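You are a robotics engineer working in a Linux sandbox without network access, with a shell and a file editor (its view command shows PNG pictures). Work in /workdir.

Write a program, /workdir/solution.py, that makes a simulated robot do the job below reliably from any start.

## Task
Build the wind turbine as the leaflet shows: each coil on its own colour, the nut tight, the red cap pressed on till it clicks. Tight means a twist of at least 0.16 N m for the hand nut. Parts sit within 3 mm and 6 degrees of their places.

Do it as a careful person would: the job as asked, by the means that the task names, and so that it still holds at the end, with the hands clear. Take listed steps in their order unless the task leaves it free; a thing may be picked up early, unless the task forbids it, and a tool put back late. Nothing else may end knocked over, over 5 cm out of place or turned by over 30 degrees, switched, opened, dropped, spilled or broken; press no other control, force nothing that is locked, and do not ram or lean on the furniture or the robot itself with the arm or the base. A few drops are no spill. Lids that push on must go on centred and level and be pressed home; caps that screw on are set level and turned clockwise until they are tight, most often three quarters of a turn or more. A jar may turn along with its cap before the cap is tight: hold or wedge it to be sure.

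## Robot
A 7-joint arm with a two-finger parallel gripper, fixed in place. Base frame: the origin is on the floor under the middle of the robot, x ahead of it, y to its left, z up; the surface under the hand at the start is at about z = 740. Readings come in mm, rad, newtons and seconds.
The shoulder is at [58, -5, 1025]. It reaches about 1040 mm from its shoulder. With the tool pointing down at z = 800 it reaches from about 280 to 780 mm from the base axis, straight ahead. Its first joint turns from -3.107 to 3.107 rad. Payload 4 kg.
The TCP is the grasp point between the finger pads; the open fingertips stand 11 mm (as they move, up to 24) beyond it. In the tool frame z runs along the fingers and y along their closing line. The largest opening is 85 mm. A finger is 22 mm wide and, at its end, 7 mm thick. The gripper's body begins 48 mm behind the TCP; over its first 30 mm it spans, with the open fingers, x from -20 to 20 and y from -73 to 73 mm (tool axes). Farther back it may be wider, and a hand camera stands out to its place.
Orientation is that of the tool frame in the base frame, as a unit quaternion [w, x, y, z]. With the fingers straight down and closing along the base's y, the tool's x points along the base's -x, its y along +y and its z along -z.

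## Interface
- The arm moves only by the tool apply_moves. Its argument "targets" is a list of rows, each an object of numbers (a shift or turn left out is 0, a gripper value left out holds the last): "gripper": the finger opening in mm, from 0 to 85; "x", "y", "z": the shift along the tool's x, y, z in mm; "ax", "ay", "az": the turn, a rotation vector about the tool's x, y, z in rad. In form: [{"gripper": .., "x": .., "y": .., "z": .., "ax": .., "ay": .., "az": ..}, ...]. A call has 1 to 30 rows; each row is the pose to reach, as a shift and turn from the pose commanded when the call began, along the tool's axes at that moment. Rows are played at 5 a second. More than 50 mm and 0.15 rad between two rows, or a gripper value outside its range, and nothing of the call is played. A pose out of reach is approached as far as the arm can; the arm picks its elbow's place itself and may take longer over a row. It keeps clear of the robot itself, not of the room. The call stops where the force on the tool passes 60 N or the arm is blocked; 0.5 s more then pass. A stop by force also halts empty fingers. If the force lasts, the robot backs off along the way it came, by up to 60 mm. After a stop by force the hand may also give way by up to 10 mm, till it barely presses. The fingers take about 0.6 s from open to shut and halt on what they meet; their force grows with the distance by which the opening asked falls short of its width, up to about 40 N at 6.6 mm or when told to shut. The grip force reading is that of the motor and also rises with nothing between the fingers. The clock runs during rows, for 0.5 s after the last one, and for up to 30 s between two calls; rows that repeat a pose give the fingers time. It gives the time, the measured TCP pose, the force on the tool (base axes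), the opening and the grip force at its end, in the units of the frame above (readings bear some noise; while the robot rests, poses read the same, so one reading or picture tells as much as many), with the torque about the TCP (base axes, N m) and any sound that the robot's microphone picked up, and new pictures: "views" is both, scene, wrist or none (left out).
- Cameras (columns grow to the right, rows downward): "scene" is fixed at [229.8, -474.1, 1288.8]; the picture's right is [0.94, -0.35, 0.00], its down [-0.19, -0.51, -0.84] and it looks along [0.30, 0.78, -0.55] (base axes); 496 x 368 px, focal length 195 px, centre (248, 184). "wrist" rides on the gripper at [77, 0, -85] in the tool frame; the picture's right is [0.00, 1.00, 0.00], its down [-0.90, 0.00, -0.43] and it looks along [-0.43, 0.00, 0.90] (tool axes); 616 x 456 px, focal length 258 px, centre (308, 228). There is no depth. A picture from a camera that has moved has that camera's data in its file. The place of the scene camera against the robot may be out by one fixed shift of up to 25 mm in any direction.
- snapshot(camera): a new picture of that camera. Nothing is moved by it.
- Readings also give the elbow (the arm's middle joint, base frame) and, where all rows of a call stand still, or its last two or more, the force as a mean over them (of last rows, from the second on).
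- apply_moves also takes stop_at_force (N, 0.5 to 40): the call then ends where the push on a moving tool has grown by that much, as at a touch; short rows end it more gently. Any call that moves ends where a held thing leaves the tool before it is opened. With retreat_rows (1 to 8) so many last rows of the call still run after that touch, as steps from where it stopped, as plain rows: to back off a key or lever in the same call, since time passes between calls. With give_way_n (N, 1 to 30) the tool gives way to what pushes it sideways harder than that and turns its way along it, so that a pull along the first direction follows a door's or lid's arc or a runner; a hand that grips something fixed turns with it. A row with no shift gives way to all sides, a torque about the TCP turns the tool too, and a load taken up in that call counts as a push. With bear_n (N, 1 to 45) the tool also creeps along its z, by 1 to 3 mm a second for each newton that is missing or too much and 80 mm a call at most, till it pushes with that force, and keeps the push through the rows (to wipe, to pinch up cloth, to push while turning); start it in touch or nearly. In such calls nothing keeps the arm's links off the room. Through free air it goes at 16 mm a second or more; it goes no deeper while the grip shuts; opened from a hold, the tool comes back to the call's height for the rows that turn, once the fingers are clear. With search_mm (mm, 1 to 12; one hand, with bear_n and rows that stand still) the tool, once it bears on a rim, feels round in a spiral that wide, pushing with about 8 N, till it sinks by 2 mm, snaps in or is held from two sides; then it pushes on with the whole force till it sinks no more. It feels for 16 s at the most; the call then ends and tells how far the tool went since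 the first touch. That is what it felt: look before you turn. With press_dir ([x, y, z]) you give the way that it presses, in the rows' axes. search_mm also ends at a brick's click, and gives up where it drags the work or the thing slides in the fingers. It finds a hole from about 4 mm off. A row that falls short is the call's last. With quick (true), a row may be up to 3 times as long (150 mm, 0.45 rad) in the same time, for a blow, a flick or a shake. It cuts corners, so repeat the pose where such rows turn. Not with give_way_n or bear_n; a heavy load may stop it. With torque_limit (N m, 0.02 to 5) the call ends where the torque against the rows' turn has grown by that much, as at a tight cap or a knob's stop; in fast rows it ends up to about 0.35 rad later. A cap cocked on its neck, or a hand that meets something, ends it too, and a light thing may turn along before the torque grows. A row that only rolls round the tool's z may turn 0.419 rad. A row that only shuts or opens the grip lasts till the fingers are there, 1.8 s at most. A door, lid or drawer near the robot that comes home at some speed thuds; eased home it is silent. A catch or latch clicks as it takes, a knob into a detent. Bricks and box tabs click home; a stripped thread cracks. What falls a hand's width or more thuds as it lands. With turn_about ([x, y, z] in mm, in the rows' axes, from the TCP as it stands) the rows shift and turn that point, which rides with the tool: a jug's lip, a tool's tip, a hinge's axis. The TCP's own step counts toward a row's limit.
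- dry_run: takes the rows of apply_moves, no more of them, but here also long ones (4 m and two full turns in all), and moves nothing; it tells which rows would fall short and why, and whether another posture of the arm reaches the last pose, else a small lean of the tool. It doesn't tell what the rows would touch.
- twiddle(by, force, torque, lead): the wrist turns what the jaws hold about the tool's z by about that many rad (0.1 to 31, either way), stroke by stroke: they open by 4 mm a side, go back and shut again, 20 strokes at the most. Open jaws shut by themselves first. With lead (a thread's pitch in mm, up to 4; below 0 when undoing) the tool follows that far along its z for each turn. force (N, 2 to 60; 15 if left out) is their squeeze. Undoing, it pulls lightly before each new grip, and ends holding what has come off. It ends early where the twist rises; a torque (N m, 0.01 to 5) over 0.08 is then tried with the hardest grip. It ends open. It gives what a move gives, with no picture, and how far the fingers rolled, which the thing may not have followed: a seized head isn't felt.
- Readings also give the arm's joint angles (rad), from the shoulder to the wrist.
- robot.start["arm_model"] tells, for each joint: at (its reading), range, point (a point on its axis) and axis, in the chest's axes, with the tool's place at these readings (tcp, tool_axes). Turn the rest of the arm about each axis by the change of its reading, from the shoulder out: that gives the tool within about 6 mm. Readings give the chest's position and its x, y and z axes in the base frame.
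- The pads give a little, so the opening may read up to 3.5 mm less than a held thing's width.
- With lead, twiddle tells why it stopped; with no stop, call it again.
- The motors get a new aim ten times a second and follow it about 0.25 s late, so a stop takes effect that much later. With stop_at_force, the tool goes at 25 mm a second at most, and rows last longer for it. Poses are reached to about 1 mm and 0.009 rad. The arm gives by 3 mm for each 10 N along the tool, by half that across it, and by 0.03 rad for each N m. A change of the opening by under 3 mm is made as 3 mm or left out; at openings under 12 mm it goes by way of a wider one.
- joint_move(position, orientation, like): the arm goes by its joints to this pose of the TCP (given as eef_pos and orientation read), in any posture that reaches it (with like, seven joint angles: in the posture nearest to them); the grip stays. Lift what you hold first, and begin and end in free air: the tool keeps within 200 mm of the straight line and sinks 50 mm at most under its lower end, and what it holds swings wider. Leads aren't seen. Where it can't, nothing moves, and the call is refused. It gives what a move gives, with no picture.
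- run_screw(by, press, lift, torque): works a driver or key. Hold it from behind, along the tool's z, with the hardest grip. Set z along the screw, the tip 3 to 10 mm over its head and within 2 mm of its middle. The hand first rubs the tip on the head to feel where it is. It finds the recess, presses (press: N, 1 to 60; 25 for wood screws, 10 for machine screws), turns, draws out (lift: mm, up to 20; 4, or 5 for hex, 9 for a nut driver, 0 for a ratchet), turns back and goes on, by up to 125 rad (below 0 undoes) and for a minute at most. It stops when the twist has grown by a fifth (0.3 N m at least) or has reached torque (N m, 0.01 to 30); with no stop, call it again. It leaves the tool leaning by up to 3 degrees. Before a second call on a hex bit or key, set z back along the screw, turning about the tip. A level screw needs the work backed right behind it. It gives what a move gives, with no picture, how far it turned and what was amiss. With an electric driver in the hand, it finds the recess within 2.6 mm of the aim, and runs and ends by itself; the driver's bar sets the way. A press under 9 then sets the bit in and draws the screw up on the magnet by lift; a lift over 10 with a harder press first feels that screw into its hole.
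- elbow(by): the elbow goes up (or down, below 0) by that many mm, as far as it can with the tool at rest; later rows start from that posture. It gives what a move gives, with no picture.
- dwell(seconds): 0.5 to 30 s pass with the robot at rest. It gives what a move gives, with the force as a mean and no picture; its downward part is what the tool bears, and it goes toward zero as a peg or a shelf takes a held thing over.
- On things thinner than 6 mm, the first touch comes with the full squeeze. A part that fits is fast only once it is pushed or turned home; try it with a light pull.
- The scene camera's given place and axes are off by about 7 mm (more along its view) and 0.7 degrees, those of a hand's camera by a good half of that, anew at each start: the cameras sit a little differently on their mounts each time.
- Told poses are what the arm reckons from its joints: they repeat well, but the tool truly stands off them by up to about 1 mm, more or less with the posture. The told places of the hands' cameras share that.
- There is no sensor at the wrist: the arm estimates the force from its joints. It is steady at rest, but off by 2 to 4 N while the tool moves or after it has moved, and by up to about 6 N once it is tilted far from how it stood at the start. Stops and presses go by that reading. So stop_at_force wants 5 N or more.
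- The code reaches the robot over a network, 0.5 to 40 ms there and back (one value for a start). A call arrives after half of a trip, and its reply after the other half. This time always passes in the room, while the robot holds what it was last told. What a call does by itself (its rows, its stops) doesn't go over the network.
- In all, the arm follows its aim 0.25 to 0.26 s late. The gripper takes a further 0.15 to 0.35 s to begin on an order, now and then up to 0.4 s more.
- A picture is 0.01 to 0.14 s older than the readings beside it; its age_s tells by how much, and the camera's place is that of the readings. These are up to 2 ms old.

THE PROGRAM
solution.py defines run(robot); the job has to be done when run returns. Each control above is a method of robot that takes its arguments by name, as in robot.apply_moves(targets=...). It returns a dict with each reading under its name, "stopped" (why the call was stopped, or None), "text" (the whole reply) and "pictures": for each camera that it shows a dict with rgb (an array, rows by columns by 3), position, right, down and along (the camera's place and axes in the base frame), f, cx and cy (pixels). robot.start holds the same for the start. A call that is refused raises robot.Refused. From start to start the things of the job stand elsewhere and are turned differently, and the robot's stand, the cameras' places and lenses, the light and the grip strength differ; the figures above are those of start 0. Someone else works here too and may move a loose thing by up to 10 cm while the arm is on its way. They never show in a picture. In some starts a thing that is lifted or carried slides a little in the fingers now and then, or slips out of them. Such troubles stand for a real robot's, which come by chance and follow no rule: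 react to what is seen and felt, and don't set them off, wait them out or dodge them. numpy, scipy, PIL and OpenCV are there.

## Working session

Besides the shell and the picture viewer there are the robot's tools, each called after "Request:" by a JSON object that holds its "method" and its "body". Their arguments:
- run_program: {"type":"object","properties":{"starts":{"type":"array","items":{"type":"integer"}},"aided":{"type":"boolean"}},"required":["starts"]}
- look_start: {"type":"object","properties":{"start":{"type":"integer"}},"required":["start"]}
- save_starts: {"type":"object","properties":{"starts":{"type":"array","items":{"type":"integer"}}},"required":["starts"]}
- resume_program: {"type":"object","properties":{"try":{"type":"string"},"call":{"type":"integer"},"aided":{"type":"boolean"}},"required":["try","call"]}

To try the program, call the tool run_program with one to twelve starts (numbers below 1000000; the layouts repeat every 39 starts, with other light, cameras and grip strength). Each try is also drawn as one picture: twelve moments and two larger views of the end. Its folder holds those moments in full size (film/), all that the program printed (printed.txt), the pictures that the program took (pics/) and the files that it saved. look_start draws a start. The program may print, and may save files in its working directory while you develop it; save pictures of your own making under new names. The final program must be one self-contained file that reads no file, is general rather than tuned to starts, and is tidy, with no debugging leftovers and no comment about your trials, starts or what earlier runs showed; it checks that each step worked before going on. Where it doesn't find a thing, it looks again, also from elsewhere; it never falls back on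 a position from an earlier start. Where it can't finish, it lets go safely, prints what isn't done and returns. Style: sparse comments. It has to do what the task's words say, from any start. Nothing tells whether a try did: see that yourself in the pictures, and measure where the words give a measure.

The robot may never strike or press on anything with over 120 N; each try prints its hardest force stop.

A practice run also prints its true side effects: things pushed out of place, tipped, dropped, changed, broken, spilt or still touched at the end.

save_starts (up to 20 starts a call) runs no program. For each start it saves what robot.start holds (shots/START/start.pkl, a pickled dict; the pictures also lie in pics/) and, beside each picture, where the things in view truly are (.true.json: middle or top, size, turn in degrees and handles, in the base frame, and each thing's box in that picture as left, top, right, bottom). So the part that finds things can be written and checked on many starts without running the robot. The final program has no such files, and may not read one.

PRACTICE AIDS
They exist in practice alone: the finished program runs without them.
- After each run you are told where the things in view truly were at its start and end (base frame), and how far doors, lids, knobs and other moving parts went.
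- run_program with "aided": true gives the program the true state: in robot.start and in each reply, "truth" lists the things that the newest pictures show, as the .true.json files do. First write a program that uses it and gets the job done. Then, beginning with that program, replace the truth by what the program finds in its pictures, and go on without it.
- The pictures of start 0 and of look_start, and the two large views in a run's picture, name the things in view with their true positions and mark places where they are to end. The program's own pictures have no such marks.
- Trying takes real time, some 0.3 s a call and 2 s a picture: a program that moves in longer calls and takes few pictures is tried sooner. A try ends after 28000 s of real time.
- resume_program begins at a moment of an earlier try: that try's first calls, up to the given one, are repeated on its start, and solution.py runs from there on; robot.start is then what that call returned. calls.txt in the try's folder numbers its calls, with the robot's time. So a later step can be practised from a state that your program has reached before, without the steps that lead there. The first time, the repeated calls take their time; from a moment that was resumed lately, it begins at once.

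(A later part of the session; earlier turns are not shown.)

```bash
cd /workdir; ls; cat build.sh; wc -l solution.py src/*
```

```text
base0.py
base1.py
build.sh
ends.py
ev.sh
ev2.sh
ev3.sh
exp_drop.py
exp_rescue.py
lg.sh
lib.py
m0.npy
meas.py
meas2.py
pics
runs
seqs.pkl
shots
sol_v3_dev.py
solution.py
src
src_v1
src_v2
src_v4a
src_v4b
src_v4c
src_v5a
src_v5b
src_v6a
start0
states
t0.py
t1.py
t10.py
t11.py
t12.py
t13.py
t14.py
t15.py
t16.py
t17.py
t18.py
t19.py
t2.py
t20.py
t21.py
t22.py
t23.py
t24.py
t25.py
t26.py
t27.py
t28.py
t29.py
t3.py
t30.py
t31.py
t4.py
t5.py
t6.py
t7.py
t8.py
t9.py
v
#!/bin/bash
cd /workdir
F="src/a_geom.py src/b_parts.py src/c_vision.py src/c2_survey.py src/c3_stray.py src/d_arm.py src/e_plan.py src/f_scout.py src/g_build.py"
python3 - "$1" $F <<'P'
import sys
s="\n\n\n".join(open(f).read().strip("\n") for f in sys.argv[2:])+"\n"
if sys.argv[1]=="final": s="".join(l for l in s.splitlines(True) if not l.rstrip().endswith("#dbg"))
else: s+=open("src/z_debug.py").read()
open("solution.py","w").write(s)
compile(s,"solution.py","exec")
print(len(s.splitlines()),"lines")
P
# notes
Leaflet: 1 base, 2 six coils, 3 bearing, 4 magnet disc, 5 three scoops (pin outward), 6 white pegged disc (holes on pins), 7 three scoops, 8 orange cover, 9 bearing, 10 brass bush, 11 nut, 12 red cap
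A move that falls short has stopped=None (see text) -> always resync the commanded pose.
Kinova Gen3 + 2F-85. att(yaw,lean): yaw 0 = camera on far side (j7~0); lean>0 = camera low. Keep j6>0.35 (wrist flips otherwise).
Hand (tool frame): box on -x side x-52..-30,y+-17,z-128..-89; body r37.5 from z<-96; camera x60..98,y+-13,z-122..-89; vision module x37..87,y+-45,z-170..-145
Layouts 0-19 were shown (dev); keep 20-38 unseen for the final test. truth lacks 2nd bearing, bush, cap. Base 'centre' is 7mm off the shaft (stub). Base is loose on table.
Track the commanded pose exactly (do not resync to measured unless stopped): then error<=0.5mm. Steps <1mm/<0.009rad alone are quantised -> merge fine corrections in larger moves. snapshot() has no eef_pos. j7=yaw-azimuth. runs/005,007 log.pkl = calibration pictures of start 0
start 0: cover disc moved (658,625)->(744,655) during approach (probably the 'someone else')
Wrist cam: pinhole, f right, centre = told-0.5px; mount error ~5mm/0.6deg per start (fit 6 dof on base patches, meas.py). Base top z=758, patches r23 at radius 56.
Told camera position = eef_pos + const bias(0.5mm, base frame) + 0.15 noise -> take tool pose from the camera data.
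DIMS (above table): base r85 top18, collar r12 top28, coil pegs r4 top32, shaft r5 to 221, M8 to 247, black stub 14 long on a yellow patch's side. coil r18 h16 hole5.3; bearing r15 h12 rings 12.2/8.3/5.4; magnet disc r85 t8 hub r13 h26 bore5.35, pegs r3 h10 at radius 22 & 76 (yaw+120k), magnets r7.5 at 56 (15deg off); white t5 hub h23, holes r3.75 at 76 (yaw+120k), pegs at +60; cover same w/o pegs; scoop posts r6.5 chord54 h60 pin to 70, x=inner->pin, apex at +y; bush r11 h12; nut r15.6 h14 hole4.2; cap r11 h22 dome.
Stack: bearing 28, magnet 40, scoops 48, white 108, scoops 113, cover 173, bearing 196, bush 208, nut ~220. Leaflet rotor yaw: lower pegs at stub direction-90+120k (keep it so).
Plan: leaned (35deg, camera low) grasps guide parts down the shaft; move base closer if >~630 from shoulder; src/*.py concatenated by build.sh into solution.py
  2066 solution.py
   167 src/a_geom.py
   233 src/b_parts.py
   196 src/c2_survey.py
    76 src/c3_stray.py
   237 src/c_vision.py
    99 src/d_arm.py
   431 src/e_plan.py
   237 src/f_scout.py
   276 src/g_build.py
   104 src/z_debug.py
  4122 total
```

```bash
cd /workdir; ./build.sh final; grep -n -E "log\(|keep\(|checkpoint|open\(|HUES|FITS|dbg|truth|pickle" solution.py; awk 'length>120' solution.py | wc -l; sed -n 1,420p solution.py
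```

```text
1924 lines
0
"""Builds the wind turbine kit in the leaflet's twelve steps, guided by the wrist camera."""
import copy
import itertools
from collections import namedtuple
from contextlib import suppress
from functools import lru_cache

import cv2
import numpy as np
from numpy.linalg import inv
from scipy.ndimage import distance_transform_edt
from scipy.optimize import least_squares
from scipy.spatial import cKDTree
from scipy.spatial.transform import Rotation

DEG = np.pi / 180
UP = np.array([0.0, 0.0, 1.0])


class Trouble(Exception):
    """A step did not work; it may be tried again."""


# ---------------------------------------------------------------- geometry

def wrap(a, period=2 * np.pi):
    return (a + period / 2) % period - period / 2


def polar(r, a, z=0.0):
    return np.stack(np.broadcast_arrays(r * np.cos(a), r * np.sin(a), z), -1)


def unit(v):
    return v / (np.linalg.norm(v, axis=-1, keepdims=True) + 1e-12)


def rot(vector):
    return Rotation.from_rotvec(vector).as_matrix()


def rotvec(matrix):
    return Rotation.from_matrix(matrix).as_rotvec()


def frame(p, R=np.eye(3)):
    T = np.eye(4)
    T[:3, :3], T[:3, 3] = R, p
    return T


def flat(p, yaw=0.0):
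    return frame(p, rot(UP * yaw))


def carry(T, points):
    return points @ T[:3, :3].T + T[:3, 3]


def shifted(T, d):
    return frame(T[:3, 3] + d, T[:3, :3])


def raised(poses, by):
    return poses + np.outer([0, 0, by, 0], [0, 0, 0, 1])


def yaw_of(T):
    return np.arctan2(-T[0, 1], T[1, 1])


def tilt_of(T):
    return np.arccos(np.clip(T[2, 2], -1, 1))


def steps(start, goal, length, angle):
    """Evenly spaced poses that lead straight to the goal."""
    d, turn = goal[:3, 3] - start[:3, 3], rotvec(goal[:3, :3] @ start[:3, :3].T)
    n = int(max(np.linalg.norm(d) / length, np.linalg.norm(turn) / angle)) + 1
    return [frame(start[:3, 3] + d * t, rot(turn * t) @ start[:3, :3]) for t in np.arange(1, n + 1) / n]


def gap(a, b):
    return float(np.hypot(a[0] - b[0], a[1] - b[1]))


def attitude(yaw, lean=0.0):
    """Tool axes: the camera's side points along yaw, and the hand leans over to that side."""
    yaw, lean = np.broadcast_arrays(yaw, lean)
    x = polar(np.cos(lean), yaw, -np.sin(lean))
    y = polar(1.0, yaw - np.pi / 2)
    return np.stack([x, y, np.cross(x, y)], -1)


def heading(T):
    """Yaw and lean of a tool pose."""
    return np.arctan2(T[..., 0, 1], -T[..., 1, 1]), np.arctan2(-T[..., 2, 0], -T[..., 2, 2])


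# ---------------------------------------------------------------- arm and hand

SHOULDER = np.array([60.0, 0.0, 1025.0])
UPPER_ARM, FOREARM, HAND_LENGTH = 420.8, 314.3, 309.5
LENS = frame([77.0, 0.0, -84.3], rot([0, -0.4446, 0]) @ rot(UP * np.pi / 2))


def azimuth(p):
    return np.arctan2(p[..., 1], p[..., 0] - SHOULDER[0])


def posture(p, R):
    """Elbow-up joint angles, their least room to a limit (rad), the elbow and the wrist."""
    x, z = R[..., 0], R[..., 2]
    wrist = p - HAND_LENGTH * z
    az, w = azimuth(wrist), wrist - SHOULDER
    fold = ((w ** 2).sum(-1) - UPPER_ARM ** 2 - FOREARM ** 2) / (2 * UPPER_ARM * FOREARM)
    q4 = np.arccos(np.clip(fold, -1, 1))
    q2 = (np.arctan2(np.hypot(w[..., 0], w[..., 1]), w[..., 2])
          - np.arctan2(FOREARM * np.sin(q4), UPPER_ARM + FOREARM * np.cos(q4)))
    fore = polar(np.sin(q2 + q4), az, np.cos(q2 + q4))
    under = polar(np.cos(q2 + q4), az, -np.sin(q2 + q4))
    along = (z * fore).sum(-1)
    q6 = np.arccos(np.clip(along, -1, 1))
    q5 = np.arctan2((z * polar(1.0, az - np.pi / 2)).sum(-1), (z * under).sum(-1))
    x0 = unit(fore - along[..., None] * z)
    q7 = np.arctan2((np.cross(x, x0) * z).sum(-1), (x0 * x).sum(-1))
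    room = np.min([q4 - 0.3, 2.45 - q4, q6 - 0.3, 2.0 - q6, 2.2 - abs(q5), 2.92 - abs(q7)], 0)
    elbow = SHOULDER + UPPER_ARM * polar(np.sin(q2), az, np.cos(q2))
    return np.stack([az, q2, 0 * az, q4, q5, q6, q7], -1), room, elbow, wrist


def tip_length(opening):
    """How far the fingertips stand beyond the TCP; they swing out as they close."""
    return 11 + 0.93 * (np.sqrt(57.15 ** 2 - (opening / 2 - 5) ** 2) - 43.1)


def hand_boxes(opening):
    """The gripper as boxes (low corner, high corner) in the tool frame; the two pads come first."""
    y, z = opening / 2, tip_length(opening)
    finger = [([-11, y, z - 10], [11, y + 8, z]), ([-11, y, z - 38], [11, y + 13, z - 10]),
              ([-14, y, z - 56], [14, y + 29, z - 38]), ([-20, 0, -96], [20, max(66, y + 31), z - 52])]
    boxes = []
    for lo, hi in finger:
        boxes += [(lo, hi), ([lo[0], -hi[1], lo[2]], [hi[0], -lo[1], hi[2]])]
    return np.array(boxes, float)


def box_spheres(lo, hi, radius):
    axes = [np.linspace(a + radius, b - radius, int((b - a) / radius / 1.4 + 0.6))
            if b - a > 2 * radius else [(a + b) / 2] for a, b in zip(lo, hi)]
    return [(*c, radius * 1.22) for c in itertools.product(*axes)]


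@lru_cache
def hand_spheres(opening):
    """The hand with its camera, its boxes and the wrist, as spheres (x, y, z, radius)."""
    spheres = []
    for (lo, hi), radius in zip(hand_boxes(opening), (4, 4, 6.5, 6.5, 9, 9, 11, 11)):
        spheres += box_spheres(lo, hi, radius)
    spheres += box_spheres([-53, -18, -129], [-30, 18, -89], 7)
    spheres += box_spheres([58, -15, -124], [99, 15, -88], 10)
    spheres += box_spheres([37, -46, -172], [88, 46, -144], 13)
    spheres += [(48, 0, -122, 10)] + [(0, 0, z, 40) for z in range(-115, -250, -20)]
    spheres += [(0, 0, z, 52) for z in (-265, -290, -315)]
    return np.array(spheres)


# ---------------------------------------------------------------- the kit (mm, z up from a part's foot)

BORE, SEAT_CIRCLE, INNER_PEGS, OUTER_PEGS = 5.35, 56.0, 22.0, 76.0
BASE_TOP, SHAFT_TOP = 18.0, 247.0
SCOOP_ARC, SCOOP_HEIGHT = 27.0, 60.0
COLOURS = ("yellow", "blue", "red")
FALLEN = 20 * DEG
THIRDS = np.arange(3) * 120 * DEG
CHANNELS = {"light": (0.3, 0.55, 0.15), "red": (1, -1, 0), "yellow": (0, 1, -1), "blue": (-1, 0, 1),
            "teal": (-1, 0.85, 0), "warm": (1, 0, -1)}
CHANNEL_INDEX = {name: i for i, name in enumerate(CHANNELS)}


class Shape:
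    """A part as upright cylinders, and as edge points with the contrast to expect across them.

    An edge's sign is 1 where its channel is stronger inside, -1 where it is weaker and 0 for any contrast.
    """

    def __init__(self, radius, height, period=None, open_side=-np.inf):
        self.radius, self.height, self.period, self.open_side = radius, height, period, open_side
        self.solids, self.rims, self.flanks = np.zeros((0, 5)), np.zeros((0, 12)), np.zeros((0, 7))
        self.fallen = self

    def solid(self, r, z0, z1, at=(0, 0)):
        self.solids = np.vstack([self.solids, [at[0], at[1], r, z0, z1]])

    def rim(self, r, z, channel, sign, at=(0, 0), count=None, arc=(0, 360), outline=False, facing=0):
        count = count or int(np.clip(2.2 * r, 10, 90))
        a = (arc[0] + (arc[1] - arc[0]) * (np.arange(count) + 0.5) / count) * DEG
        tags = np.tile([CHANNEL_INDEX[channel], sign, outline], (count, 1))
        outward = polar(1.0 - abs(facing), a, facing)
        rows = np.c_[polar(r, a, z) + [at[0], at[1], 0], polar(1.0, a + np.pi / 2), outward, tags]
        self.rims = np.vstack([self.rims, rows])

    def flank(self, r, heights, channel, sign, at=(0, 0), slope=0.0):
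        for z in heights:
            self.flanks = np.vstack([self.flanks, [at[0], at[1], z, r, slope, CHANNEL_INDEX[channel], sign]])

    def two_faced(self):
        """Gives the shape a twin, for when it has fallen over, with its top's edges on the underside as well."""
        self.fallen = twin = copy.copy(self)
        under = self.rims[self.rims[:, 11] == 0] * [1, 1, -1, 1, 1, 1, 1, 1, -1, 1, 1, 1]
        under[:, 2] += self.height
        twin.rims = np.vstack([self.rims, under])
        return twin

    def spheres(self):
        """A rough hull, as rows of x, y, z and radius."""
        if self.period == 2 * np.pi:
            rings = [polar(SCOOP_ARC, np.linspace(0, np.pi, 9), z) for z in np.linspace(6, 62, 7)]
        else:
            top = min(self.height, 16) - 5
            rings = [polar(r, np.arange(0, 6.28, 12 / max(r, 12)), z)
                     for r in np.arange(self.radius - 6, 0, -12) for z in (5, top)]
        points = np.vstack(rings)
        return np.c_[points, np.full(len(points), 6.5)]

    def edges(self, eye):
        """Points, normals of their planes through the eye (outward) and tags (channel, sign, outline)."""
        points, outward = self.rims[:, :3], self.rims[:, 6:9]
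        normals = unit(np.cross(self.rims[:, 3:6], points - eye))
        normals *= np.sign((normals * outward).sum(1))[:, None]
        # What is marked on a face is lost when that is seen from the side.
        ok = (abs(unit(points - eye)[:, 2]) > 0.3) | (np.hypot(*points[:, :2].T) > 0.9 * self.radius)
        ok |= self.rims[:, 11] > 0
        found = [(points[ok], normals[ok], self.rims[ok, 9:])]
        centre, r, slope = self.flanks[:, :3], self.flanks[:, 3], self.flanks[:, 4]
        to_eye = eye - centre
        cosine = (r - np.tan(slope) * to_eye[:, 2]) / (np.hypot(to_eye[:, 0], to_eye[:, 1]) + 1e-9)
        for side in (-1, 1):
            a = np.arctan2(to_eye[:, 1], to_eye[:, 0]) + side * np.arccos(np.clip(cosine, -1, 1))
            points = centre + polar(r, a)
            ok = (abs(cosine) < 1) & (points[:, 1] > self.open_side)
            found.append((points[ok], polar(np.cos(slope), a, np.sin(slope))[ok],
                          np.c_[self.flanks[:, 5:], np.ones(len(r))][ok]))
        return [np.concatenate(column) for column in zip(*found)]


def seat_offset(k):
    """Coil seat k of the base; the base's x points to a yellow seat."""
    return polar(SEAT_CIRCLE, k * 60 * DEG, BASE_TOP)


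def base_shape():
    shape = Shape(85, SHAFT_TOP, np.pi)
    shape.thickness = BASE_TOP
    shape.solid(85, 0, BASE_TOP)
    shape.solid(12, 0, 28)
    shape.solid(5, 0, SHAFT_TOP)
    for k in range(6):
        shape.solid(4, 0, 32, seat_offset(k))
        shape.rim(23.15, BASE_TOP, COLOURS[k % 3], 1, seat_offset(k), 30)
    return shape


def coil_shape(colour):
    shape = Shape(18, 16)
    shape.solid(18, 0, 16)
    shape.rim(18, 16, colour, 1)
    shape.rim(5.3, 16, "light", -1, count=16)
    twin = shape.two_faced()
    twin.flank(17.3, (4, 6, 8, 10, 12), "warm", 1)
    for z, facing in ((2, 1), (14, -1)) if colour != "red" else ():
        twin.rim(17.7, z, colour, 1, facing=facing)
    return shape


def bearing_shape():
    shape = Shape(15, 12)
    shape.solid(15, 0, 12)
    shape.rim(12.2, 12, "light", -1, count=32)
    shape.rim(8.3, 12, "light", 1, count=24)
    twin = shape.two_faced()
    twin.flank(15, (2, 4, 6, 8, 10), "light", 0)
    for z in (0.3, 11.7):
        twin.rim(14.9, z, "light", 0, outline=True, count=44)
    return shape


def bush_shape():
    shape = Shape(11, 12)
    shape.solid(10.8, 0.8, 11.7)
    shape.rim(10.7, 11.6, "yellow", 1, outline=True, count=32)
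    shape.rim(10.7, 1.0, "yellow", 1, outline=True, count=32)
    shape.flank(10.8, (3, 6, 9), "yellow", 1)
    shape.rim(5.35, 11.3, "light", -1, count=20)
    shape.two_faced()
    return shape


def nut_shape():
    shape = Shape(15.5, 14)
    shape.solid(15.7, 2.8, 11.2)
    shape.solid(12, 0, 13.3)
    shape.rim(15.7, 11.2, "light", -1, outline=True, count=44)
    shape.rim(15.7, 2.8, "light", -1, outline=True, count=44)
    shape.flank(15.7, (4, 7, 10), "light", -1)
    shape.rim(4.24, 13, "light", -1, count=14)
    shape.two_faced()
    return shape


def cap_shape():
    shape = Shape(11, 22)
    shape.solid(11, 0, 9)
    shape.solid(7, 9, 18)
    shape.rim(10.9, 0.2, "red", 1, outline=True, count=32)
    shape.rim(4.2, 0, "light", -1, count=16)
    shape.flank(11, (2, 4, 6), "red", 1)
    for a in np.arange(2, 80, 2) * DEG:
        shape.flank(11 * np.cos(a), [7.8 + 14 * np.sin(a)], "red", 1, slope=np.arctan(11 / 14 * np.tan(a)))
    return shape


def disc_shape(thickness, channel, sign, pegs=None, holes=False):
    shape = Shape(85, thickness + 18, 120 * DEG)
    shape.thickness, shape.pegs = thickness, pegs
    shape.solid(85, 0, thickness)
    shape.solid(13, 0, shape.height)
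    shape.rim(BORE, shape.height, "light", -1, count=20)
    for a in THIRDS:
        if holes:
            shape.rim(3.75, thickness, "light", -1, polar(OUTER_PEGS, a), 16)
        if pegs is not None:
            for r in (INNER_PEGS, OUTER_PEGS):
                shape.solid(3, 0, thickness + 10, polar(r, a + pegs))
    if holes:
        shape.rim(84.7, thickness - 0.2, channel, sign)
    else:
        shape.rim(84.8, thickness - 0.3, channel, sign, outline=True, count=60)
        shape.rim(84.8, 0.3, channel, sign, outline=True, count=60)
        for k in range(12):
            shape.rim(7.6, thickness, "light", 1, polar(SEAT_CIRCLE, (15 + 30 * k) * DEG), 12)
    return shape


def scoop_shape():
    """Its x runs from the plain post to the post with the pin; the wall bulges towards y."""
    shape = Shape(34, 70, 2 * np.pi, open_side=-7)
    for a in np.linspace(12, 168, 32) * DEG:
        shape.solid(1.8, 0, SCOOP_HEIGHT, polar(26.85, a))
    for z in (0.1, SCOOP_HEIGHT - 0.1):
        shape.rim(28.3, z, "teal", 1, count=30, arc=(15, 165), outline=True)
        shape.rim(25.4, z, "teal", -1, count=30, arc=(15, 165), outline=True)
    heights = np.linspace(4, 56, 12)
    shape.flank(28.3, heights, "teal", 1)
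    for x in (-SCOOP_ARC, SCOOP_ARC):
        shape.solid(6.3, 0, SCOOP_HEIGHT, (x, 0))
        shape.flank(6.3, heights, "teal", 1, (x, 0))
        for z in (0.3, SCOOP_HEIGHT - 0.5):
            shape.rim(6.2, z, "teal", 1, (x, 0), 18, outline=True)
    shape.solid(3, 0, 70, (SCOOP_ARC, 0))
    return shape


SHAPES = {"base": base_shape(), "bearing": bearing_shape(), "bush": bush_shape(), "nut": nut_shape(),
          "cap": cap_shape(), "scoop": scoop_shape(),
          "magnet disc": disc_shape(8, "light", -1, pegs=0.0),
          "pegged disc": disc_shape(5, "light", 1, pegs=60 * DEG, holes=True),
          "cover disc": disc_shape(5, "warm", 1, holes=True),
          **{colour + " coil": coil_shape(colour) for colour in COLOURS}}
KIT = {**dict.fromkeys(SHAPES, 1), "bearing": 2, "scoop": 6, **{colour + " coil": 2 for colour in COLOURS}}


class Thing:
    def __init__(self, kind, pose):
        self.kind, self.shape, self.pose = kind, SHAPES[kind], pose
        self.built = False

    @property
    def at(self):
        return self.pose[:3, 3]

    @property
    def slant(self):
        return np.hypot(*self.pose[:2, 2])

    @property
    def middle(self):
        return carry(self.pose, UP * self.shape.height / 2)

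    @property
    def bottom(self):
        return self.cylinders()[:, 3].min()

    def cylinders(self):
        """Upright cylinders that enclose it, as rows of x, y, radius, bottom and top in the base frame."""
        solids = self.shape.solids
        foot, top = (carry(self.pose, solids[:, [0, 1, k]]) for k in (3, 4))
        run, rise = self.slant * (solids[:, 4] - solids[:, 3]) / 2, self.slant * solids[:, 2]
        return np.c_[(foot + top)[:, :2] / 2, solids[:, 2] + run,
                     np.minimum(foot, top)[:, 2] - rise, np.maximum(foot, top)[:, 2] + rise]


# ---------------------------------------------------------------- seeing

def ray_hits_cylinders(eye, points, cylinders, beyond):
    """Whether the line from the eye to each point (or on past it) goes through a cylinder."""
    d = (points - eye)[:, None, :]
    o = eye[:2] - cylinders[:, :2]
    a, b = (d[..., :2] ** 2).sum(-1) + 1e-9, (d[..., :2] * o).sum(-1)
    square = b * b - a * ((o ** 2).sum(-1) - (cylinders[:, 2] - 0.45) ** 2)
    root = np.sqrt(np.maximum(square, 0))
    dz = np.where(abs(d[..., 2]) < 1e-6, 1e-6, d[..., 2])
    low, top = (cylinders[:, 3] + 0.45 - eye[2]) / dz, (cylinders[:, 4] - 0.45 - eye[2]) / dz
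    enter = np.maximum(np.maximum((-b - root) / a, np.minimum(low, top)), 0)
    leave = np.minimum(np.minimum((-b + root) / a, np.maximum(low, top)), np.where(beyond, 9.0, 1.0)[..., None])
    return ((square > 0) & (enter < leave)).any(1)


def sample(image, uv):
    if not len(uv):
```

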